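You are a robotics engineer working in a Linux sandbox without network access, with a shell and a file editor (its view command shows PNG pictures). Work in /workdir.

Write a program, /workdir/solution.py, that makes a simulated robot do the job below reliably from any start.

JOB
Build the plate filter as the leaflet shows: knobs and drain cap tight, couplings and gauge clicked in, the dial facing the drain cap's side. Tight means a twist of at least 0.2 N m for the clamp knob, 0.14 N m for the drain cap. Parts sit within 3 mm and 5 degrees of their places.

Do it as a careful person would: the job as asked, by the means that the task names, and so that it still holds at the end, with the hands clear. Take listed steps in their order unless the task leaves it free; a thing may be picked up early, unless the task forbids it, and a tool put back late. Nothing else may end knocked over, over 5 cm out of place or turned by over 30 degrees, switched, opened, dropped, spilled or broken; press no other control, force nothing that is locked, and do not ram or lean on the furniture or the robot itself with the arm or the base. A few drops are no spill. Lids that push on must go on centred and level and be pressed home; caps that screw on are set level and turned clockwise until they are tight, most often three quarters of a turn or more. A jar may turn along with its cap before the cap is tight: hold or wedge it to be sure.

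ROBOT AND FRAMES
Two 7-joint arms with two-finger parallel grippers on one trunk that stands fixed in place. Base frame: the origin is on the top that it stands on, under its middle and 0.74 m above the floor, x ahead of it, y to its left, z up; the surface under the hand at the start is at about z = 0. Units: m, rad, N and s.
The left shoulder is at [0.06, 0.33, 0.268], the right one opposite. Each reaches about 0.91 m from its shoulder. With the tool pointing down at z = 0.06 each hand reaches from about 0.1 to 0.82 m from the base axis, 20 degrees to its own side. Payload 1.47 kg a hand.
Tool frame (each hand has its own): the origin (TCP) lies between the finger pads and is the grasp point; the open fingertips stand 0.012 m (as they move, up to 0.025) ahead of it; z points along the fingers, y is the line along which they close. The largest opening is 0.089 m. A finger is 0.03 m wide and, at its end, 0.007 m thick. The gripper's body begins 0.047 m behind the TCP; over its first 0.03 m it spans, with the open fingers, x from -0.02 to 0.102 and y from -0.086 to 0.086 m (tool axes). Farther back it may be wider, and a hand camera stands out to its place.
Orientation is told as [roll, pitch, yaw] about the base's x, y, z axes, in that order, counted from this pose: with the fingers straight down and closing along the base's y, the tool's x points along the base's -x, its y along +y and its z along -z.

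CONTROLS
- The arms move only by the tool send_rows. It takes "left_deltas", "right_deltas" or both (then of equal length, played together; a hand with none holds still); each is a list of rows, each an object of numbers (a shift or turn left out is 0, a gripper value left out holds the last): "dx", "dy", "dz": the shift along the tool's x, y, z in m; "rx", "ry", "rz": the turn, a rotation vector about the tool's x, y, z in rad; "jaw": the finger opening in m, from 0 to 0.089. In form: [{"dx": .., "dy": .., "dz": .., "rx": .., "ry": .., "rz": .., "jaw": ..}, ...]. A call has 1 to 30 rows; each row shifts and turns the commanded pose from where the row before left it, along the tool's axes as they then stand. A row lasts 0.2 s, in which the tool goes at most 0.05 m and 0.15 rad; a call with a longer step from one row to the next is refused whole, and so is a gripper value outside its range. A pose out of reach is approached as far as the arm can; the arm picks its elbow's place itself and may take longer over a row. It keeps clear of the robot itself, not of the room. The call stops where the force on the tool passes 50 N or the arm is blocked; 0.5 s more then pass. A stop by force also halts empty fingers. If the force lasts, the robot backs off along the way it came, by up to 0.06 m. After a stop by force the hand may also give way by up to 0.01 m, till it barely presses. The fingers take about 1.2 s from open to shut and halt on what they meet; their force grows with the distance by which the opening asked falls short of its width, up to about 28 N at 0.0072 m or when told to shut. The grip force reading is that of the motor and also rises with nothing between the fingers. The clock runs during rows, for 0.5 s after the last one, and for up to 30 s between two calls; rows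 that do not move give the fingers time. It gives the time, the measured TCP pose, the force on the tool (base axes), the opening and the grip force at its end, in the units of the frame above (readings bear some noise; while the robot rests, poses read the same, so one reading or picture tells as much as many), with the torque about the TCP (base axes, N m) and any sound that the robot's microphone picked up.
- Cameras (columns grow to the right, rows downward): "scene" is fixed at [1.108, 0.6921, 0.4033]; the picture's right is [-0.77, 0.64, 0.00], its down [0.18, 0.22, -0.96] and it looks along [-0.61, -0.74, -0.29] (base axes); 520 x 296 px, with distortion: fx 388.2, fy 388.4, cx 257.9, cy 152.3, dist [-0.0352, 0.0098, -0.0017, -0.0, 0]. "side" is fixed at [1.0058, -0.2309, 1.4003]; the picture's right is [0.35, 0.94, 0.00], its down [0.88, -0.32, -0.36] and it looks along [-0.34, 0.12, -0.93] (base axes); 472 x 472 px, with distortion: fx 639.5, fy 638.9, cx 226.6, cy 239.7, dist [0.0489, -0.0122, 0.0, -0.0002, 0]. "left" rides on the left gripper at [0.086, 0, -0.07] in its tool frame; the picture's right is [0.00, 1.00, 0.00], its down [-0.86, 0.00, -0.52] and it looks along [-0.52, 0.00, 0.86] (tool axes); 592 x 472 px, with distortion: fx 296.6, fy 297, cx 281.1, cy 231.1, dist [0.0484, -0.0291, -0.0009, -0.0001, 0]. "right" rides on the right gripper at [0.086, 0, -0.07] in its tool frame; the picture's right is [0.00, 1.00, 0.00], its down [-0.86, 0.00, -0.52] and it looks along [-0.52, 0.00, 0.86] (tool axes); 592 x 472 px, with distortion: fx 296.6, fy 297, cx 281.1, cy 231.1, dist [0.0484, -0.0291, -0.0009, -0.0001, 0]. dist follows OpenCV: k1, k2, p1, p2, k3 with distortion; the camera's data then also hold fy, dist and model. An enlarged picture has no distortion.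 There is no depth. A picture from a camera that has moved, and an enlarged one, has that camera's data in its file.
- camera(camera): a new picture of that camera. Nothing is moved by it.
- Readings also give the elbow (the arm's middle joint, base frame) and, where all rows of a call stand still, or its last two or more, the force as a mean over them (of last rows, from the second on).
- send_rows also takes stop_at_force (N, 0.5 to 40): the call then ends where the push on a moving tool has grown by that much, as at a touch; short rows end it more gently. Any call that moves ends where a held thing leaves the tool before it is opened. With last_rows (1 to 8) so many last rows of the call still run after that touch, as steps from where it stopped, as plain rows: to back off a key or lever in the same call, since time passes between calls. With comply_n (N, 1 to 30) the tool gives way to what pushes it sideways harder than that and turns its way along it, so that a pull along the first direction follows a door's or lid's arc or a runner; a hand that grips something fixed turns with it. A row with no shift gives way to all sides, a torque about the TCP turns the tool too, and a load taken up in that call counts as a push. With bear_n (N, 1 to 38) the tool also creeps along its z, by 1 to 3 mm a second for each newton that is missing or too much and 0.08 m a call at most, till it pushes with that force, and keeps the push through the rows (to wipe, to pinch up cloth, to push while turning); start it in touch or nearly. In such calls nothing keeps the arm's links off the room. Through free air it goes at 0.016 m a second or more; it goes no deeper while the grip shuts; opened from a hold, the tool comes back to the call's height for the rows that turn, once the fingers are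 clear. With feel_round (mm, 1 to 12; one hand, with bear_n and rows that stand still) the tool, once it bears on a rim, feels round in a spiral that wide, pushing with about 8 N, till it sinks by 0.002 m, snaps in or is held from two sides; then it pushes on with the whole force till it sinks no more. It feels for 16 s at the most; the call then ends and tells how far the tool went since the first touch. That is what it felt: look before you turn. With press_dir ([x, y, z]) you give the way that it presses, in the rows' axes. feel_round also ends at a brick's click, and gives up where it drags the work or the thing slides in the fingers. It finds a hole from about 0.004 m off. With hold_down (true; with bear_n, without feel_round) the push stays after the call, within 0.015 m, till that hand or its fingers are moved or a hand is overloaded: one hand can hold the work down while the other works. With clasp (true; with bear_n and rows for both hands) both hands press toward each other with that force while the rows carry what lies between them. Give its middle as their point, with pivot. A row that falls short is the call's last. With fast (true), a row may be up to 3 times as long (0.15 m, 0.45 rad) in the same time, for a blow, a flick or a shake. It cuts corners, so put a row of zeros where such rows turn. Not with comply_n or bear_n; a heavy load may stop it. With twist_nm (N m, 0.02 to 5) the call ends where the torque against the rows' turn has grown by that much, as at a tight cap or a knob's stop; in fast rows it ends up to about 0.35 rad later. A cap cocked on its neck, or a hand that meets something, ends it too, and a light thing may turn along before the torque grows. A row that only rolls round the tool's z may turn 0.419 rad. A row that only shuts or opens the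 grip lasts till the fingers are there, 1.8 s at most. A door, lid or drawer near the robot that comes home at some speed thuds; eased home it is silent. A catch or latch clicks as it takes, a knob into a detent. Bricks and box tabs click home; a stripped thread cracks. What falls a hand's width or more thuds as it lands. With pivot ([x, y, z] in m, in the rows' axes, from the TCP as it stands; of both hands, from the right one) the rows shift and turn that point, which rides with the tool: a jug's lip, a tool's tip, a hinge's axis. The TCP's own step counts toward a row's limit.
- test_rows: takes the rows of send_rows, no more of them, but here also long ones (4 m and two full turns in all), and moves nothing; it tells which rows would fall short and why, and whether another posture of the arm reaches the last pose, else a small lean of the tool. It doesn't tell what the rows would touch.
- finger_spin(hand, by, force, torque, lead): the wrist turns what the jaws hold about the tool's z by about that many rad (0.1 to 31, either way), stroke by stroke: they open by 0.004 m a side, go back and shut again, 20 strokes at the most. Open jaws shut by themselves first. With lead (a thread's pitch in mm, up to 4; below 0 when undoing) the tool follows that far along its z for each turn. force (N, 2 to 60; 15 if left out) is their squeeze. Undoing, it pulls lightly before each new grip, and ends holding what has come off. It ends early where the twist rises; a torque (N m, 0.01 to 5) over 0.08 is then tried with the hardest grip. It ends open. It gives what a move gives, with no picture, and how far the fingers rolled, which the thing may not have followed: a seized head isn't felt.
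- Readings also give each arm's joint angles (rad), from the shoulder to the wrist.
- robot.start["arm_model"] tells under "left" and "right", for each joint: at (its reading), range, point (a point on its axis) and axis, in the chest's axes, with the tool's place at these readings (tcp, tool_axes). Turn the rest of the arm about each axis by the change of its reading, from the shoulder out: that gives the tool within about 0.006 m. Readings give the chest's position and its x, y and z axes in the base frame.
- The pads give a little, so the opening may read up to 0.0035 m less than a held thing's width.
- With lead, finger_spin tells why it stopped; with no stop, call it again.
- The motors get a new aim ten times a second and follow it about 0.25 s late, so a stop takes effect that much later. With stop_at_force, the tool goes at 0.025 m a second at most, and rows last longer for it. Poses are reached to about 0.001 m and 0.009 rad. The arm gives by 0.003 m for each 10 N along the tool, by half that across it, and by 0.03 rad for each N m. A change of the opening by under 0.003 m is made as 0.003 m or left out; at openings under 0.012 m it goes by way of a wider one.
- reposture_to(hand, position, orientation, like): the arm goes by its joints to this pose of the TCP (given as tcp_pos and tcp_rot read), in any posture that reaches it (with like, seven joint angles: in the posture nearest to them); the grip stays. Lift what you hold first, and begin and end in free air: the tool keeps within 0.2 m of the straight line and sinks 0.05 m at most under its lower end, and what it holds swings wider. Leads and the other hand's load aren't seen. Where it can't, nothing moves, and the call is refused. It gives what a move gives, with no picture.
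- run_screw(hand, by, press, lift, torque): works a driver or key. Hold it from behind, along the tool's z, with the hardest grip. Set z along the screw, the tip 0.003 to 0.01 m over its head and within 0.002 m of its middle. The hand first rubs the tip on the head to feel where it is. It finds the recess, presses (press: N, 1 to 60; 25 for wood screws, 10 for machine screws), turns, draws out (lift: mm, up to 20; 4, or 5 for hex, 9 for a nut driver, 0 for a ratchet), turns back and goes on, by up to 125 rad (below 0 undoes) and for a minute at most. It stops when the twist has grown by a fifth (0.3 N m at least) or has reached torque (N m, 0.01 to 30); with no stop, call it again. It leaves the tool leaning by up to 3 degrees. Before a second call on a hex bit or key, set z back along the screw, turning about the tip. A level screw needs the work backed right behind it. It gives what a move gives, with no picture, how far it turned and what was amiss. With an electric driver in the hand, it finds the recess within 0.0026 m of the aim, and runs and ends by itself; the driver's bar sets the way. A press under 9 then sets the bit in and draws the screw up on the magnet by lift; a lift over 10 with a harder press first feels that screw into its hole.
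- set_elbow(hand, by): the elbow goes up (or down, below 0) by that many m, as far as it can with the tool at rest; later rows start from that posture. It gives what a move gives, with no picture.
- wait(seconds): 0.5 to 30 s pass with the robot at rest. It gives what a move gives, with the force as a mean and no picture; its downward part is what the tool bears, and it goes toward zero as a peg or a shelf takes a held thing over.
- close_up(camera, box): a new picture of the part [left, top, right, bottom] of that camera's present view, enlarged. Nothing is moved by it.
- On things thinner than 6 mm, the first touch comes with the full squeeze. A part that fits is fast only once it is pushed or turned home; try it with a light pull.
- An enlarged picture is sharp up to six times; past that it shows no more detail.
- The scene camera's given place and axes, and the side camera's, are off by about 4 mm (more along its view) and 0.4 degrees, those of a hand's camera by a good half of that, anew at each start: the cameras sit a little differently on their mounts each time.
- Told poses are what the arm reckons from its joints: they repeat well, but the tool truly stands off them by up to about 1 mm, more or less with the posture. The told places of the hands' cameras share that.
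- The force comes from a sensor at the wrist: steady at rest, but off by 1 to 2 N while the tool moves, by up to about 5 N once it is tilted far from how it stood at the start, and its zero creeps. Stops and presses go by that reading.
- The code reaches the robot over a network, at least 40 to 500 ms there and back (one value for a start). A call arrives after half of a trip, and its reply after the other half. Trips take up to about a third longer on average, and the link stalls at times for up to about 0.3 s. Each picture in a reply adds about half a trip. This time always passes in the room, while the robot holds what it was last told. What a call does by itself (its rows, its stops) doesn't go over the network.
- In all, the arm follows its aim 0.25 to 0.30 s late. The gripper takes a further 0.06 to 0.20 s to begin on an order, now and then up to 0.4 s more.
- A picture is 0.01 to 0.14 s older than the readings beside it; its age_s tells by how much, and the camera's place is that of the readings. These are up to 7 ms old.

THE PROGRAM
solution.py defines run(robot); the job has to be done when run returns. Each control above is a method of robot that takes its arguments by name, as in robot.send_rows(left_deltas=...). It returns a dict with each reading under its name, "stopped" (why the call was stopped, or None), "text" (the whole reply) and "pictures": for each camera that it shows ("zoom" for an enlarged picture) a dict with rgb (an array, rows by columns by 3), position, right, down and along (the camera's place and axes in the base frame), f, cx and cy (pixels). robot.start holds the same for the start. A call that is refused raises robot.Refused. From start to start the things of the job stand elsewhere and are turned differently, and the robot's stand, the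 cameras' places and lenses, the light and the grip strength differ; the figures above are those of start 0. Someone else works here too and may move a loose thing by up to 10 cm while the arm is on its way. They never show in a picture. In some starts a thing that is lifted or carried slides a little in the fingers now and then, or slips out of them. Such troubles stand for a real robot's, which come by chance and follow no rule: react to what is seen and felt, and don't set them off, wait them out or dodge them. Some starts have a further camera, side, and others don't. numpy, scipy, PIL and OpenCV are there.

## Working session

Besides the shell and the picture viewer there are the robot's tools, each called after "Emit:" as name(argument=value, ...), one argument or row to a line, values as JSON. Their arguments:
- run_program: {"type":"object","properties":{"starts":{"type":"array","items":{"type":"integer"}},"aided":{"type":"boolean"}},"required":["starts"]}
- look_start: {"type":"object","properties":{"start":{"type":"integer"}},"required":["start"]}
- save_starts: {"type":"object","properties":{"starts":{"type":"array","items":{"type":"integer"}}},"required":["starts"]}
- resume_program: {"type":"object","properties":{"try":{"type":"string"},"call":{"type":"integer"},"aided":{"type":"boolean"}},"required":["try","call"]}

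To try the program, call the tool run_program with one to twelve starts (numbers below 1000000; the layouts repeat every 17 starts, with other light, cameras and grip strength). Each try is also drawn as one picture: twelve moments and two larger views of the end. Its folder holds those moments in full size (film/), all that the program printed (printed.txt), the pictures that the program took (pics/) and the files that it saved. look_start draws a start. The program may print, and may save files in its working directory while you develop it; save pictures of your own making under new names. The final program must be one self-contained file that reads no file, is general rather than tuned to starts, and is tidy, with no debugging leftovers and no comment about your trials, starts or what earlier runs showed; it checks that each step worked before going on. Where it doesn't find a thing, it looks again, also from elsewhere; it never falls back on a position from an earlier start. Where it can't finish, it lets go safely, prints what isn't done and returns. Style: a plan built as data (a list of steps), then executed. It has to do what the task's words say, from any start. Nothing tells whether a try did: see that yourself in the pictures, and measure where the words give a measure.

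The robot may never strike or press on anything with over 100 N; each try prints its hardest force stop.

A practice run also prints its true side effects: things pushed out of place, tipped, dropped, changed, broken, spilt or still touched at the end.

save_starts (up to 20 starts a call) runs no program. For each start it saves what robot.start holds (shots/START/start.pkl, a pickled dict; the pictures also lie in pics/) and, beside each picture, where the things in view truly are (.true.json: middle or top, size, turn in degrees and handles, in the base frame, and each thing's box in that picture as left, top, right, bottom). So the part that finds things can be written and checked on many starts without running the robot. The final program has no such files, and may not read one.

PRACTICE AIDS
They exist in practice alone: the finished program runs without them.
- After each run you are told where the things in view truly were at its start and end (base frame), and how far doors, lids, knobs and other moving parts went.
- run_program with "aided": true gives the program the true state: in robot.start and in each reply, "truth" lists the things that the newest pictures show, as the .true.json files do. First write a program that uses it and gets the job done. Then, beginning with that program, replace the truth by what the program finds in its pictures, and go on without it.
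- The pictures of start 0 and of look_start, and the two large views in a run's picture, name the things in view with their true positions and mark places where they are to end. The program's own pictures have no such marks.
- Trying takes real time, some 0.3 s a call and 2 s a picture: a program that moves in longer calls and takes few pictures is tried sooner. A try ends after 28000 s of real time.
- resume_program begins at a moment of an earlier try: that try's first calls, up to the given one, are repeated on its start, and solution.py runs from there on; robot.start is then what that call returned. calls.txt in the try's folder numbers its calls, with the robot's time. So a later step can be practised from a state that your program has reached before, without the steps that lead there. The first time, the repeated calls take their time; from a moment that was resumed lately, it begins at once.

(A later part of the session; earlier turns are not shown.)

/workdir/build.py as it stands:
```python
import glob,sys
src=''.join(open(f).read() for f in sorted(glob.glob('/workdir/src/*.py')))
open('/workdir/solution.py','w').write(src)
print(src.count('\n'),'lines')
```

```bash
cd /workdir && python build.py && awk 'length>133' solution.py | wc -l && wc -l solution.py && ls src
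```

```text
2315 lines
0
2315 solution.py
a_geometry.py
b_shapes.py
c_fit.py
d_search.py
e_arm.py
f_clutter.py
g_bench.py
h_routes.py
i_carry.py
j_fasten.py
k_plan.py
```

```bash
cd /workdir && diff -u src_044/i_carry.py src/i_carry.py; diff -u src_044/j_fasten.py src/j_fasten.py; diff -u src_044/k_plan.py src/k_plan.py; diff -u src_044/e_arm.py src/e_arm.py
```

```text
--- src_044/i_carry.py	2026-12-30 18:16:20.324650726 +0000
+++ src/i_carry.py	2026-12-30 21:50:16.398866907 +0000
@@ -7,9 +7,8 @@
          "coupling": PLUG * MM - 5 * MM, "gauge": PLUG * MM - 5 * MM}     # a part that gets this near its seat is in it
 PLAY = {        # how far from its seat a seated part may seem to be: across, below, above (mm), and its tilt
     "plate": (3.2, 3, 2.8, 0.05), "head": (3.2, 3, 2.8, 0.05), "pad": (2.8, 3.5, 4.5, 0.06), "cap": (3.2, 3.5, 2.8, 0.12),
-    "knob": (4, 12, 3, 0.15), "coupling": (5, 3, 11, 0.3), "gauge": (5, 3, 11, 0.3),
+    "knob": (4, 12, 3, 0.15), "coupling": (5, 3, 11, 0.17), "gauge": (5, 3, 11, 0.17),
 }
-STACKED = ("plate", "pad", "head")
 IN_HAND = np.array([1.5 * MM, 0.7 * MM, 1.0 * MM, 0.01, 0.05, 0.03])
 NUDGES = [0 * X] + [radius * heading(angle) for radius in (0.7 * MM, 1.3 * MM) for angle in np.radians([0, 180, 120, 300, 60, 240])]
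 TOUCH = 3.5
@@ -112,6 +111,15 @@
     return arm.height_over(tool) < short
 
 
+def has_sunk(bench, arm, seat):
+    """Whether a plug is down in its socket as far as the hand went: it may have given way in the fingers instead."""
+    family = arm.load.kind.family
+    if family not in PLUGGED:
+        return True
+    check_load(bench, arm)
+    return (arm.pose @ arm.load.pose)[2, 3] < seat[2, 3] + SHORT[family]
+
+
 def put_down(bench, route):
     """Line the load up over its seat by eye and lower it there. The fingers stay shut."""
     arm, kind = route.put.arm, route.part.kind
@@ -133,7 +141,7 @@
             continue
         arm.settle(raised(tool, above), finely=route.final)
         way_in = feel_in if route.final and kind.family not in STACKED else lower
-        if way_in(arm, tool, SHORT[kind.family] if route.final else 10 * MM):
+        if way_in(arm, tool, SHORT[kind.family] if route.final else 10 * MM) and (not route.final or has_sunk(bench, arm, seat)):
             return
         arm.move(raised(arm.aim, above - arm.height_over(tool)), shift=8 * MM)
     raise Trouble(f"the {kind.name} would not go down into place")
@@ -173,7 +181,7 @@
             part.pose = raised(seen.pose, (seat[2, 3] - seen.pose[2, 3]) * (part.kind.family in STACKED))
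             return
     bench.built.remove(part)
-    seen = max(seen, recognise(part.kind, part.middle, views, seat[2, 3], 0.012), key=lambda p: p.score)
+    seen = refitted(seen, part.middle, views, seat[2, 3])
     if seen.score > SURE:
         bench.loose.append(seen)
     else:
@@ -201,7 +209,7 @@
     if bench.built_at(kind, seat) is None and kind in bench.missing() and not feels_bare(bench, kind, seat):
         pose = bench.base @ seat
         seen, views = sight(bench, bench.arm_for(pose[:3, 3]), Part(kind, pose), twice=True)
-        seen = max(seen, recognise(kind, seen.middle, views, pose[2, 3], 0.012), key=lambda p: p.score)
+        seen = refitted(seen, seen.middle, views, pose[2, 3])
         if seen.score > SURE + 0.05 and (is_seated(seen, pose) or seen.pose[2, 3] > pose[2, 3]):
             (bench.built if is_seated(seen, pose) else bench.loose).append(seen)
     return bench.built_at(kind, seat)
```

```bash
cd /workdir && for f in a_geometry b_shapes c_fit d_search f_clutter g_bench h_routes; do diff -u src_044/$f.py src/$f.py; done
```

```text
--- src_044/b_shapes.py	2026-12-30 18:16:20.324553266 +0000
+++ src/b_shapes.py	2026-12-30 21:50:16.399573417 +0000
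@@ -257,6 +257,7 @@
     Kind("blue coupling", "coupling", COUPLING, 1, ("blue",), (("blue",),), (8.5, 16, 26), (70, 900)),
     Kind("gauge", "gauge", gauge_shape(), 1, ("yellow",), (("yellow",),), (5, 15, 30), (80, 900)),
 )}
+STACKED, PLUGGED = ("plate", "pad", "head"), ("coupling", "gauge")
 
 
 @dataclass(eq=False)
--- src_044/d_search.py	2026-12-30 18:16:20.324582426 +0000
+++ src/d_search.py	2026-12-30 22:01:35.407883555 +0000
@@ -117,6 +117,14 @@
     return [turn(Z * yaw) @ R for R, count, whole in ways for yaw in spread(count, whole)]
 
 
+def tumbles(kind):
+    """The ways that a kind of part can lie when something props it up, as after a fall."""
+    steepest, spins = {"plate": (0.6, spread(16, np.pi)), "head": (0.6, spread(16, np.pi)), "pad": (1.2, [0]), "cap": (1.6, [0]),
+                       "knob": (3.0, spread(2, np.pi / 3)), "coupling": (2.3, [0]), "gauge": (1.9, spread(6, np.pi))}[kind.family]
+    return [turn(Z * yaw) @ turn(Y * tilt) @ turn(Z * spin)
+            for tilt in np.arange(0, steepest, np.pi / 12) for yaw in spread(1 + int(23.5 * np.sin(tilt))) for spin in spins]
+
+
 def resting(kind, R, place, level):
     """The pose of a part that is turned by R and rests on a level, its coloured stretch over place."""
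     _, foot, top = kind.painted
@@ -152,6 +160,7 @@
 
 
 LOOSE = np.array([5 * MM] * 3 + [0.15, 0.15, 0.2])
+SURE, LIKELY = 0.5, 0.38      # scores of a fit
 
 
 def measure(kind, guess, views, scales=COARSE, slack=LOOSE):
@@ -159,6 +168,8 @@
     pose, score = fit(kind.shape, guess, views, slack, scales)
     colour_hidden = kind.family == "gauge" and abs(pose[2, 2]) > 0.8
     share = 1.0 if colour_hidden else colour_share(kind, pose, views) / 0.6
+    if kind.family in STACKED:      # seen edge on, a flat part would fit any straight edge
+        share = min(share, 2.2 * max(abs(unit(view.eye - pose[:3, 3]) @ pose[:3, 2]) for view in views))
     return Part(kind, right_way_round(kind, pose, views), score * min(1.0, share))
 
 
@@ -181,24 +192,37 @@
     return frame(swing(pose[:3, 2], Z) @ pose[:3, :3], pose[:3, 3]) if angle_between(pose[:3, 2], Z) < error else pose
 
 
-def recognise(kind, place, views, level, reach):
-    """The best fit of a kind of part about a place, as a Part."""
+def recognise(kind, place, views, level, reach, ways=rests):
+    """The best fit of a kind of part about a place, lying in one of these ways, as a Part."""
     views = [v for v in views if v.shows(place + 0.012 * np.array([X, Y, -X, -Y])).sum() >= 3]
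     views = sorted(views, key=lambda v: np.linalg.norm(v.project(place)[0] - np.array(v.rgb.shape[1::-1]) / 2))[:3]
     if not views:
         return Part(kind, frame(p=place))
     shifts = shift_grid(reach, np.array([-8, -2, 3, 8]) * MM if len(views) > 1 else [0])
-    guesses = sorted((sweep(kind.shape, resting(kind, R, place, level), views, shifts) for R in rests(kind)), key=lambda g: -g[0])
-    part = max((measure(kind, guess, views, COARSE[1:4]) for _, guess in guesses[:4]), key=lambda p: p.score)
+    guesses = sorted((sweep(kind.shape, resting(kind, R, place, level), views, shifts) for R in ways(kind)), key=lambda g: -g[0])
+    best = guesses[:4 + len(guesses) // 40]
+    part = max((measure(kind, guess, views, COARSE[1:4]) for _, guess in best), key=lambda p: p.score)
     return polished(part, views) if 0.3 < part.score < 0.7 else part
 
 
+def refitted(seen, place, views, level):
+    """The best of a fit and of others with the part at rest on a level there; if none is good, with it propped up any way."""
+    kind = seen.kind
+    seen = max(seen, measure(kind, recognise(kind, place, views, level, 0.014).pose, views), key=lambda p: p.score)
+    seen = polished(seen, views)
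+    if seen.score < SURE + 0.08:
+        propped = measure(kind, recognise(kind, place, views, level, 0.014, tumbles).pose, views)
+        if propped.score > max(seen.score + 0.08, SURE):
+            return propped
+    return seen
+
+
 def overlap(a, b):
     """Whether two parts would take up the same room."""
     return any(p.kind.shape.distance(apply(inverse(p.pose), q.middle)) < 5 * MM for p, q in ((a, b), (b, a)))
 
 
-def find_parts(views, kinds, base, leaflet, known, least):
+def find_parts(views, kinds, base, leaflet, known, least, ways=rests):
     """Search the pictures for loose parts of these kinds, best first, leaving out what is known."""
     level, found = base[2, 3], []
     for kind in kinds:
@@ -211,13 +235,14 @@
             off_bench = not (MAT[0] - 150 < x < MAT[1] + 55 and MAT[2] - 70 < y < MAT[3] + 80)
             behind = leaflet is not None and np.all(np.abs(apply(inverse(leaflet), place)[:2] + (0.2, 0)) < (0.2, 0.215))
             on_port = kind.family == "coupling" and np.hypot(x - PORT_X, abs(y) - PORT_SPAN) < 16
-            if in_the_air or off_bench or behind or on_port or any(np.linalg.norm(place - p) < 0.008 for p in tried):
+            in_clutter = ROOM.distance(np.array([x, y, 10]) * MM) < -5 * MM
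+            if in_the_air or off_bench or behind or on_port or in_clutter or any(np.linalg.norm(place - p) < 0.008 for p in tried):
                 continue
             if any(p.score > 0.6 and p.kind.shape.distance(apply(inverse(p.pose), place)) < 2 * MM
                    for p in (*known, *found) if kind.family != "head" or p.kind.family != "plate" or p in known):
                 continue
             tried.append(place)
-            part = recognise(kind, place, views, floor, 0.02 if kind.family in ("head", "knob") else 0.012)
+            part = recognise(kind, place, views, floor, 0.02 if kind.family in ("head", "knob") else 0.012, ways)
             sunk = BASE.distance(apply(inverse(base), part.middle)) < (-MM if kind.family == "pad" else 2 * MM)
             if part.score > least and not sunk:
                 found.append(part)
--- src_044/f_clutter.py	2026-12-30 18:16:20.324613456 +0000
+++ src/f_clutter.py	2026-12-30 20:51:50.407195490 +0000
@@ -75,6 +75,11 @@
             for (h, height), (i, lean), (j, depth), (k, slide), (n, camera) in choices]
 
 
+def rolled(choices, angle):
+    """The same grips, taken from further round the part's axis."""
+    return [replace(g, tool=frame(turn(Z * angle)) @ g.tool) for g in choices]
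+
+
 GRIPS = {       # with which a part can be put in its place
     "plate": grips(56, (1, 2.2, 4, 6, 7.8), cameras=(90,))
     + grips(56, (1, 2.2, 4, 7.8), slides=(0, 9, -9), cameras=(101, 79, 112, 68), cost=1.2),
@@ -87,7 +92,8 @@
     + grips(20, (22,), (68, 75), (2.5, 1.2), (4.5, 2.5), (180,), cost=0.15)
     + grips(20, (22,), (45, 38), (2.5, 1.2), (6, 9), cost=0.8),
     "gauge": grips(40, (54,), (50, 60, 42, 70), (3, 1, -1.5), (8, 4))
-    + grips(40, (54,), (62, 69, 75), (3, 1, -1.5), (-7, -3), (180,)),
+    + grips(40, (54,), (62, 69, 75), (3, 1, -1.5), (-7, -3), (180,))
+    + rolled(grips(18.2, (54,), (45, 55, 35, 65), (9, 4), cameras=(0, 180), cost=1.2), np.pi / 2),
 }
 BOTH_WAYS, ENDWISE = (0, 180), (90, 270)
 SPARE_GRIPS = {     # with which it can only be laid down elsewhere, or another way up
@@ -112,8 +118,9 @@
 def awkward_grips(family):
     """Many more ways to get a lying part out of a tight corner."""
     rolls = (0, 0.5, -0.5, 0.9, -0.9) if family == "gauge" else (0,)
-    return [replace(g, tool=frame(turn(Z * angle)) @ g.tool) for angle in rolls for width, height in WAISTS.get(family, ())
-            for g in grips(width, (height,), (90, 62, 118, 45, 135), (3.5, 0.3), (0, 11.5, -11.5), BOTH_WAYS, 4 - 0.1 * width)]
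+    pinches = [g for width, height in WAISTS.get(family, ())
+               for g in grips(width, (height,), (90, 62, 118, 45, 135), (3.5, 0.3), (0, 11.5, -11.5), BOTH_WAYS, 4 - 0.1 * width)]
+    return [g for angle in rolls for g in rolled(pinches, angle)]
 
 
 @dataclass(eq=False)
--- src_044/g_bench.py	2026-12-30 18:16:20.324625116 +0000
+++ src/g_bench.py	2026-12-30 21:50:16.400066327 +0000
@@ -4,7 +4,6 @@
 
 CLEARANCE = 12 * MM
 STANDING = np.array([1.5 * MM, 1.5 * MM, 0.4 * MM, 0.001, 0.001, 0.02])
-SURE, LIKELY = 0.5, 0.38      # scores of a fit
 
 
 def overhead(yaw, lean=0.35):
@@ -199,16 +198,21 @@
     def missing(self):
         return [kind for kind in KINDS.values() if sum(p.kind is kind for p in self.loose + self.built) < kind.count]
 
-    def take_stock(self, views, least=0.42):
+    def take_stock(self, views, least=0.42, ways=rests):
         """Look in these pictures for the parts whose places aren't known; a fit has to score at least so much."""
         for view in views:
             view.in_the_way = [(BASE, self.base)] + [(p.kind.shape, p.pose) for p in self.built]
-        for part in find_parts(views, self.missing(), self.base, self.leaflet, self.loose + self.built, least):
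+        for part in find_parts(views, self.missing(), self.base, self.leaflet, self.loose + self.built, least, ways):
             doubted = any(p.kind is part.kind and flat_distance(p.middle, part.middle) < 0.01 and part.score < p.score + 0.1
                           for p in self.mistakes)
             if part.kind in self.missing() and not doubted:
                 self.loose.append(part)
 
+    def find_strays(self, views, least=0.42):
+        """The same for parts that may have fallen, and so may lie any way up."""
+        self.take_stock(views, least)
+        self.take_stock(views, least + 0.12, tumbles)
+
     def search_round(self, place):
         """Look for what is missing about the place where it was last known to be."""
         arm, place = self.nearest_arm(place), np.array([*place[:2], self.mat[2, 3]])
@@ -220,7 +224,7 @@
                 eyes.append(eye_of(pose))
             if len(eyes) == 3:
                 break
-        self.take_stock(views)
+        self.find_strays(views)
 
     def stock_of(self, kind):
         """The loose parts of a kind, after a search for any that are lost."""
@@ -228,7 +232,7 @@
             self.search_round(self.lost.pop())
         for height, offset, least in ((0.33, 0.0, 0.38), (0.27, -0.04, 0.3)):
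             if not any(p.kind is kind for p in self.loose):
-                self.take_stock([view for arm in self.arms for view in self.scan(arm, height, offset)], least)
+                self.find_strays([view for arm in self.arms for view in self.scan(arm, height, offset)], least)
                 self.mistakes.clear()
         parts = [p for p in self.loose if p.kind is kind]
         if not parts:
@@ -240,8 +244,7 @@
         kind = part.kind
         views = self.look_twice(arm, part.middle, kind.shape.reach + 0.02, near, part, jaw=jaw)
         level = apply(part.pose, kind.shape.skin)[:, 2].min()
-        guesses = (part.pose, recognise(kind, part.middle, views, level, 0.014).pose)
-        seen = polished(max((measure(kind, guess, views) for guess in guesses), key=lambda p: p.score), views)
+        seen = refitted(measure(kind, part.pose, views), part.middle, views, level)
         if seen.score < LIKELY:
             self.loose.remove(part)
             self.mistakes.append(part)
```

```bash
cd /workdir && cat src/i_carry.py
```

```text
# ---------------------------------------------------------------- carrying a part to its seat

SQUEEZE = {"pad": 4 * MM}
SHORT = {"plate": 3 * MM, "head": 3 * MM, "pad": 6.5 * MM, "knob": 1.5 * MM, "cap": 2.5 * MM,
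         "coupling": PLUG * MM - 5 * MM, "gauge": PLUG * MM - 5 * MM}     # a part that gets this near its seat is in it
PLAY = {        # how far from its seat a seated part may seem to be: across, below, above (mm), and its tilt
    "plate": (3.2, 3, 2.8, 0.05), "head": (3.2, 3, 2.8, 0.05), "pad": (2.8, 3.5, 4.5, 0.06), "cap": (3.2, 3.5, 2.8, 0.12),
    "knob": (4, 12, 3, 0.15), "coupling": (5, 3, 11, 0.17), "gauge": (5, 3, 11, 0.17),
}
IN_HAND = np.array([1.5 * MM, 0.7 * MM, 1.0 * MM, 0.01, 0.05, 0.03])
NUDGES = [0 * X] + [radius * heading(angle) for radius in (0.7 * MM, 1.3 * MM) for angle in np.radians([0, 180, 120, 300, 60, 240])]
TOUCH = 3.5
FEELER = grip(0, 6)      # the shut fingertips on top of a pad
GIVE_DOWN, GIVE_ACROSS = 0.6 * MM, 0.15 * MM      # by which the arm yields for each newton


def reach_down(bench, arm, tool, opening, above=0.035):
    """Bring the open fingers down to a pose, feeling for anything in their way."""
    bench.go(arm, raised(tool, above), opening, [tool])
    arm.settle(raised(tool, above))
    for _ in range(2):
        if arm.move(tool, shift=4 * MM, stop_at_force=TOUCH + 1) or arm.height_over(tool) < 1.5 * MM:
            return
    arm.shunned.append(tool)
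    raise Astray("something is in the fingers' way")


def hold_from_above(bench, part, grip, spins):
    """The easiest hold of either arm on a part that stands in its seat."""
    pose, clutter = upright_on(part.pose, part.pose), bench.clutter(part)
    holds = [hold for arm in bench.arms if (hold := best_hold(clutter, arm, grip, pose, spins, (NARROW,)))]
    if not holds:
        raise Trouble(f"there is no clear way down to the {part.kind.name}")
    return min(holds, key=lambda hold: hold.cost + 0.5 * hold.arm.parked())


def withdraw(arm, opening, by=0.035):
    arm.load = None
    arm.set_jaw(opening)
    arm.move(raised(arm.aim, by), shift=12 * MM)


def take(bench, part, hold):
    arm, width = hold.arm, hold.grip.width
    reach_down(bench, arm, hold.tool, hold.opening)
    arm.set_jaw(width - SQUEEZE.get(part.kind.family, 7.5 * MM))
    if not -3 * MM < arm.opening - width < 3.5 * MM:
        arm.shunned.append(hold.tool)
        raise Trouble(f"the fingers missed the {part.kind.name}")
    held = inverse(arm.pose) @ squared_up(part.kind, part.pose)
    bench.loose.remove(part)
    arm.load = Part(part.kind, shifted(held, -Y * (inverse(arm.pose) @ hold.tool)[1, 3]))
    arm.move(raised(arm.aim, 0.03), shift=10 * MM)


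def check_load(bench, arm):
    """Measure how the load sits in the fingers now: it may slide and pivot, and the gauge may roll on its rim."""
    kind, pose = arm.load.kind, arm.pose @ arm.load.pose
    view = arm.look(apply(pose, kind.shape.middle), kind.shape.reach + 0.008)
    view.in_the_way = bench.things()
    axes, rolls = axes_from(pose[:3, 2], arm.pose[:3, 1]), kind.family == "gauge"
    slack = IN_HAND * (1, 1, 1, 1 + 9 * rolls, 1, 1)
    best = fit(kind.shape, pose, [view], slack, COARSE[1 - rolls:], axes)
    for shift, pivot in itertools.product((0, 4 * MM, -4 * MM), (0, 0.2, -0.2)) if best[1] < SURE + 0.08 else ():
        guess = arm.pose @ frame(turn(Y * pivot), X * shift) @ arm.load.pose
        trial = fit(kind.shape, guess, [view], 2 * slack, COARSE, axes)
        if trial[1] > best[1] + 0.07:
            best = trial
    if best[1] > LIKELY:
        arm.load.pose = inverse(arm.pose) @ best[0]


def check_base(bench, arm, place):
    """Measure the base from here, or the head if the place is on it. Gives how that differs from what was known."""
    head = next((p for p in bench.built if p.kind.family == "head" and flat_distance(p.middle, place) < 0.02), None)
    shape, known = (head.kind.shape, head.pose) if head else (BASE, bench.base)
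    view = arm.look(place, 0.07 if head else 0.1)
    view.in_the_way = bench.things(head)[1:] + arm.carried(arm.pose)
    seen, score = fit(shape, known, [view], STANDING, COARSE[1:])
    if score < LIKELY:
        return bench.recover_base(arm)
    change = seen @ inverse(known)
    bench.set_base(change @ bench.base)
    return change


def lower(arm, tool, short):
    """Lower the load gently; where it catches, try a hair to one side, away from what pushes it. Gives whether it got there."""
    centre, zero = raised(tool, -0.5 * MM), arm.force
    for nudge in NUDGES:
        goal = shifted(centre, nudge)
        if nudge.any():
            arm.move(raised(goal, arm.height_over(goal) + 1.2 * MM), shift=2 * MM)
            centre = shifted(centre, (arm.force - zero) * LEVEL * GIVE_ACROSS)
        arm.move(goal, shift=3 * MM, stop_at_force=TOUCH)
        if arm.height_over(tool) < short:
            return True
    return False


def feel_in(arm, tool, short):
    """Lower the load onto the rim of its seat and feel round till it sinks in. Gives whether it did."""
    arm.move(tool, shift=3 * MM, stop_at_force=TOUCH)
    if arm.height_over(tool) > short:
        arm.send([{"dz": 0.0}], bear_n=9, feel_round=3, press_dir=(-Z @ arm.pose[:3, :3]).tolist())
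        if flat_distance(arm.pose[:3, 3], tool[:3, 3]) > 3.5 * MM:      # the load has tipped in the fingers: draw it upright
            arm.move(raised(tool, arm.height_over(tool) + MM), shift=2 * MM, stop_at_force=3 * TOUCH)
            return False
    return arm.height_over(tool) < short


def has_sunk(bench, arm, seat):
    """Whether a plug is down in its socket as far as the hand went: it may have given way in the fingers instead."""
    family = arm.load.kind.family
    if family not in PLUGGED:
        return True
    check_load(bench, arm)
    return (arm.pose @ arm.load.pose)[2, 3] < seat[2, 3] + SHORT[family]


def put_down(bench, route):
    """Line the load up over its seat by eye and lower it there. The fingers stay shut."""
    arm, kind = route.put.arm, route.part.kind
    on_base = inverse(bench.base) @ spun(route.seat, route.put.spin - route.pick.spin)
    on_rods = route.final and kind.family in ("plate", "head")
    above = (ROD_TOP + 8) * MM - on_base[2, 3] if on_rods else 0.022
    tool = spun(route.seat, route.put.spin) @ route.put.grip.tool
    bench.go(arm, raised(tool, above), then=[tool])
    for _ in range(3):
        check_load(bench, arm)
        seat = bench.base @ on_base
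        if route.final:
            seat = check_base(bench, arm, seat[:3, 3]) @ seat
        tool = seat @ inverse(arm.load.pose)
        if apart(tool, route.put.tool)[1] > 0.1 and bench.clutter().gaps(arm, tool, route.put.opening)[0] < 0:
            raise Trouble(f"the {kind.name} has turned in the fingers")
        if apart(raised(tool, above), arm.pose)[0] > 0.01:
            bench.go(arm, raised(tool, above))
            continue
        arm.settle(raised(tool, above), finely=route.final)
        way_in = feel_in if route.final and kind.family not in STACKED else lower
        if way_in(arm, tool, SHORT[kind.family] if route.final else 10 * MM) and (not route.final or has_sunk(bench, arm, seat)):
            return
        arm.move(raised(arm.aim, above - arm.height_over(tool)), shift=8 * MM)
    raise Trouble(f"the {kind.name} would not go down into place")


def let_go(arm, parts, width):
    part = Part(arm.load.kind, arm.pose @ arm.load.pose)
    parts.append(part)
    withdraw(arm, width + NARROW)
    return part


def sight(bench, arm, part, twice=False):
    """Measure a part on the filter; one that stands up from it is looked at aslant."""
    kind, point, slack = part.kind, part.middle, LOOSE * (0.3, 0.3, 0.3, 0.2, 0.2, 1)
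    if twice:
        views = bench.look_twice(arm, point, kind.shape.reach + 0.012, arm.pose, part)
    else:
        leans = (0.35, 0, -0.3) if kind.family in STACKED else (-0.1, -0.3)
        pose = next(bench.viewpoints(arm, point, 0.17, arm.pose, part, leans), arm.pose)
        views = [bench.look_from(arm, pose, point, kind.shape.reach + 0.012, part)]
    spins = (0, -0.35, 0.35) if kind.family in ("knob", "gauge") else (0,)
    return max((measure(kind, spun(part.pose, spin), views, COARSE, slack) for spin in spins), key=lambda p: p.score), views


def is_seated(seen, seat):
    across, below, above, tilt = PLAY[seen.kind.family]
    x, y, z = (seen.pose[:3, 3] - seat[:3, 3]) / MM
    return seen.score > LIKELY and np.hypot(x, y) < across and -below < z < above and tilt_of(seen.pose) < tilt


def confirm_seated(bench, arm, part, seat):
    """See that a part that was let go of lies in its seat. If not, it counts as loose again."""
    for twice in (False, True):
        seen, views = sight(bench, arm, part, twice)
        if is_seated(seen, seat):
            part.pose = raised(seen.pose, (seat[2, 3] - seen.pose[2, 3]) * (part.kind.family in STACKED))
            return
    bench.built.remove(part)
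    seen = refitted(seen, part.middle, views, seat[2, 3])
    if seen.score > SURE:
        bench.loose.append(seen)
    else:
        bench.lost.append(part.middle)
    raise Trouble(f"the {part.kind.name} did not stay in its seat")


def feels_bare(bench, kind, seat):
    """Whether a plate lacks its pad. Where both are of one colour the eye can't tell, so the fingertips feel for it."""
    plates = [p for p in bench.built if p.kind.family == "plate"]
    if kind.family != "pad" or not set(kind.colours) & set(plates[-1].kind.colours):
        return False
    pose = bench.base @ seat
    hold = hold_from_above(bench, bench.built_at(kind, seat) or Part(kind, pose), FEELER, spread(12))
    arm, top = hold.arm, frame(hold.tool[:3, :3], pose[:3, 3] + Z * FEELER.tool[2, 3])
    bench.go(arm, raised(top, 0.02), 0.0, [top])
    arm.move(raised(top, -5 * MM), shift=3 * MM, stop_at_force=TOUCH)
    depth = -arm.height_over(top)
    withdraw(arm, 0.0)
    return depth > 3 * MM


def in_seat(bench, kind, seat):
    """The part in a seat, if any. One that has gone missing may have dropped into it, or onto it."""
    if bench.built_at(kind, seat) is None and kind in bench.missing() and not feels_bare(bench, kind, seat):
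        pose = bench.base @ seat
        seen, views = sight(bench, bench.arm_for(pose[:3, 3]), Part(kind, pose), twice=True)
        seen = refitted(seen, seen.middle, views, pose[2, 3])
        if seen.score > SURE + 0.05 and (is_seated(seen, pose) or seen.pose[2, 3] > pose[2, 3]):
            (bench.built if is_seated(seen, pose) else bench.loose).append(seen)
    return bench.built_at(kind, seat)


def choose_route(bench, kind, seat):
    """The way for a part of this kind, planned anew once the part has been seen from close by."""
    for _ in range(5):
        parts = bench.stock_of(kind)
        route = best_route(bench, parts, seat, bench.arms)
        part = route.part if route else min(parts, key=lambda p: p.score)
        arm = route.pick.arm if route else bench.nearest_arm(part.middle)
        if bench.examine(arm, part, route.pick.tool if route else arm.pose, max(route.pick.opening if route else 0, 0.05)):
            if route := best_route(bench, [part], seat, [arm]):
                return route
    raise Trouble(f"there is no clear way to take the {kind.name} to its place")


def bring(bench, kind, seat):
    """Get a part into its seat, by way of the mat if need be. Gives the route, with the part still held."""
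    for _ in range(5):
        route = choose_route(bench, kind, bench.base @ seat)
        take(bench, route.part, route.pick)
        put_down(bench, route)
        if route.final:
            return route
        let_go(route.put.arm, bench.loose, route.put.grip.width)
    raise Trouble(f"the {kind.name} won't lie so that it can be fitted")


def fit_part(bench, kind, seat):
    """Lay a part in its seat and see that it stays there."""
    part = in_seat(bench, kind, seat)
    arm = bench.arm_for(apply(bench.base, seat[:3, 3]))
    if part is None:
        put = bring(bench, kind, seat).put
        arm, part = put.arm, let_go(put.arm, bench.built, put.grip.width)
        if feels_bare(bench, kind, seat):
            bench.built.remove(part)
            raise Astray(f"the {kind.name} is not in its plate")
    confirm_seated(bench, arm, part, bench.base @ seat)


def seated(bench, kind, seat):
    """The part in a seat; if it has come out, it is fitted again."""
    if bench.built_at(kind, seat) is None:
        fit_part(bench, kind, seat)
    return bench.built_at(kind, seat)


def lay_aside(bench, arm):
    """Put the load down on a free spot of the mat, turned as it would rest there."""
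    kind, clutter = arm.load.kind, bench.clutter()
    now = arm.pose @ arm.load.pose
    hold = Grip(inverse(arm.load.pose), arm.opening, 0)
    for spot in free_spots(bench, clutter, kind):
        for R in sorted(rests(kind), key=lambda R: np.linalg.norm(rotvec_of(R.T @ now[:3, :3]))):
            pose = lying_at(kind, R, spot)
            put = best_hold(clutter, arm, hold, pose, spins_of(kind, pose), (NARROW,))
            if put and put.cost < 2.5:
                bench.go(arm, raised(put.tool, 0.022))
                arm.move(raised(put.tool, -2 * MM), shift=3 * MM, stop_at_force=TOUCH)
                let_go(arm, bench.loose, arm.opening)
                return
    raise Trouble(f"there is no room to put the {kind.name} down")


def clear_hands(bench, trouble):
    """After trouble: get the hands up and empty, and note where things may have gone astray."""
    for arm in (arm for arm in bench.arms if not arm.parked()):
        if arm.load and not isinstance(trouble, Slipped):
            try:
                lay_aside(bench, arm)
                continue
            except Slipped:
                pass
            except Trouble:
                arm.move(raised(arm.aim, -arm.aim[2, 3]), shift=5 * MM, stop_at_force=TOUCH)
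        if arm.load or isinstance(trouble, Astray):
            bench.lost.append(arm.pose[:3, 3])
        withdraw(arm, max(arm.opening, arm.jaw + 7.5 * MM) + NARROW)
```

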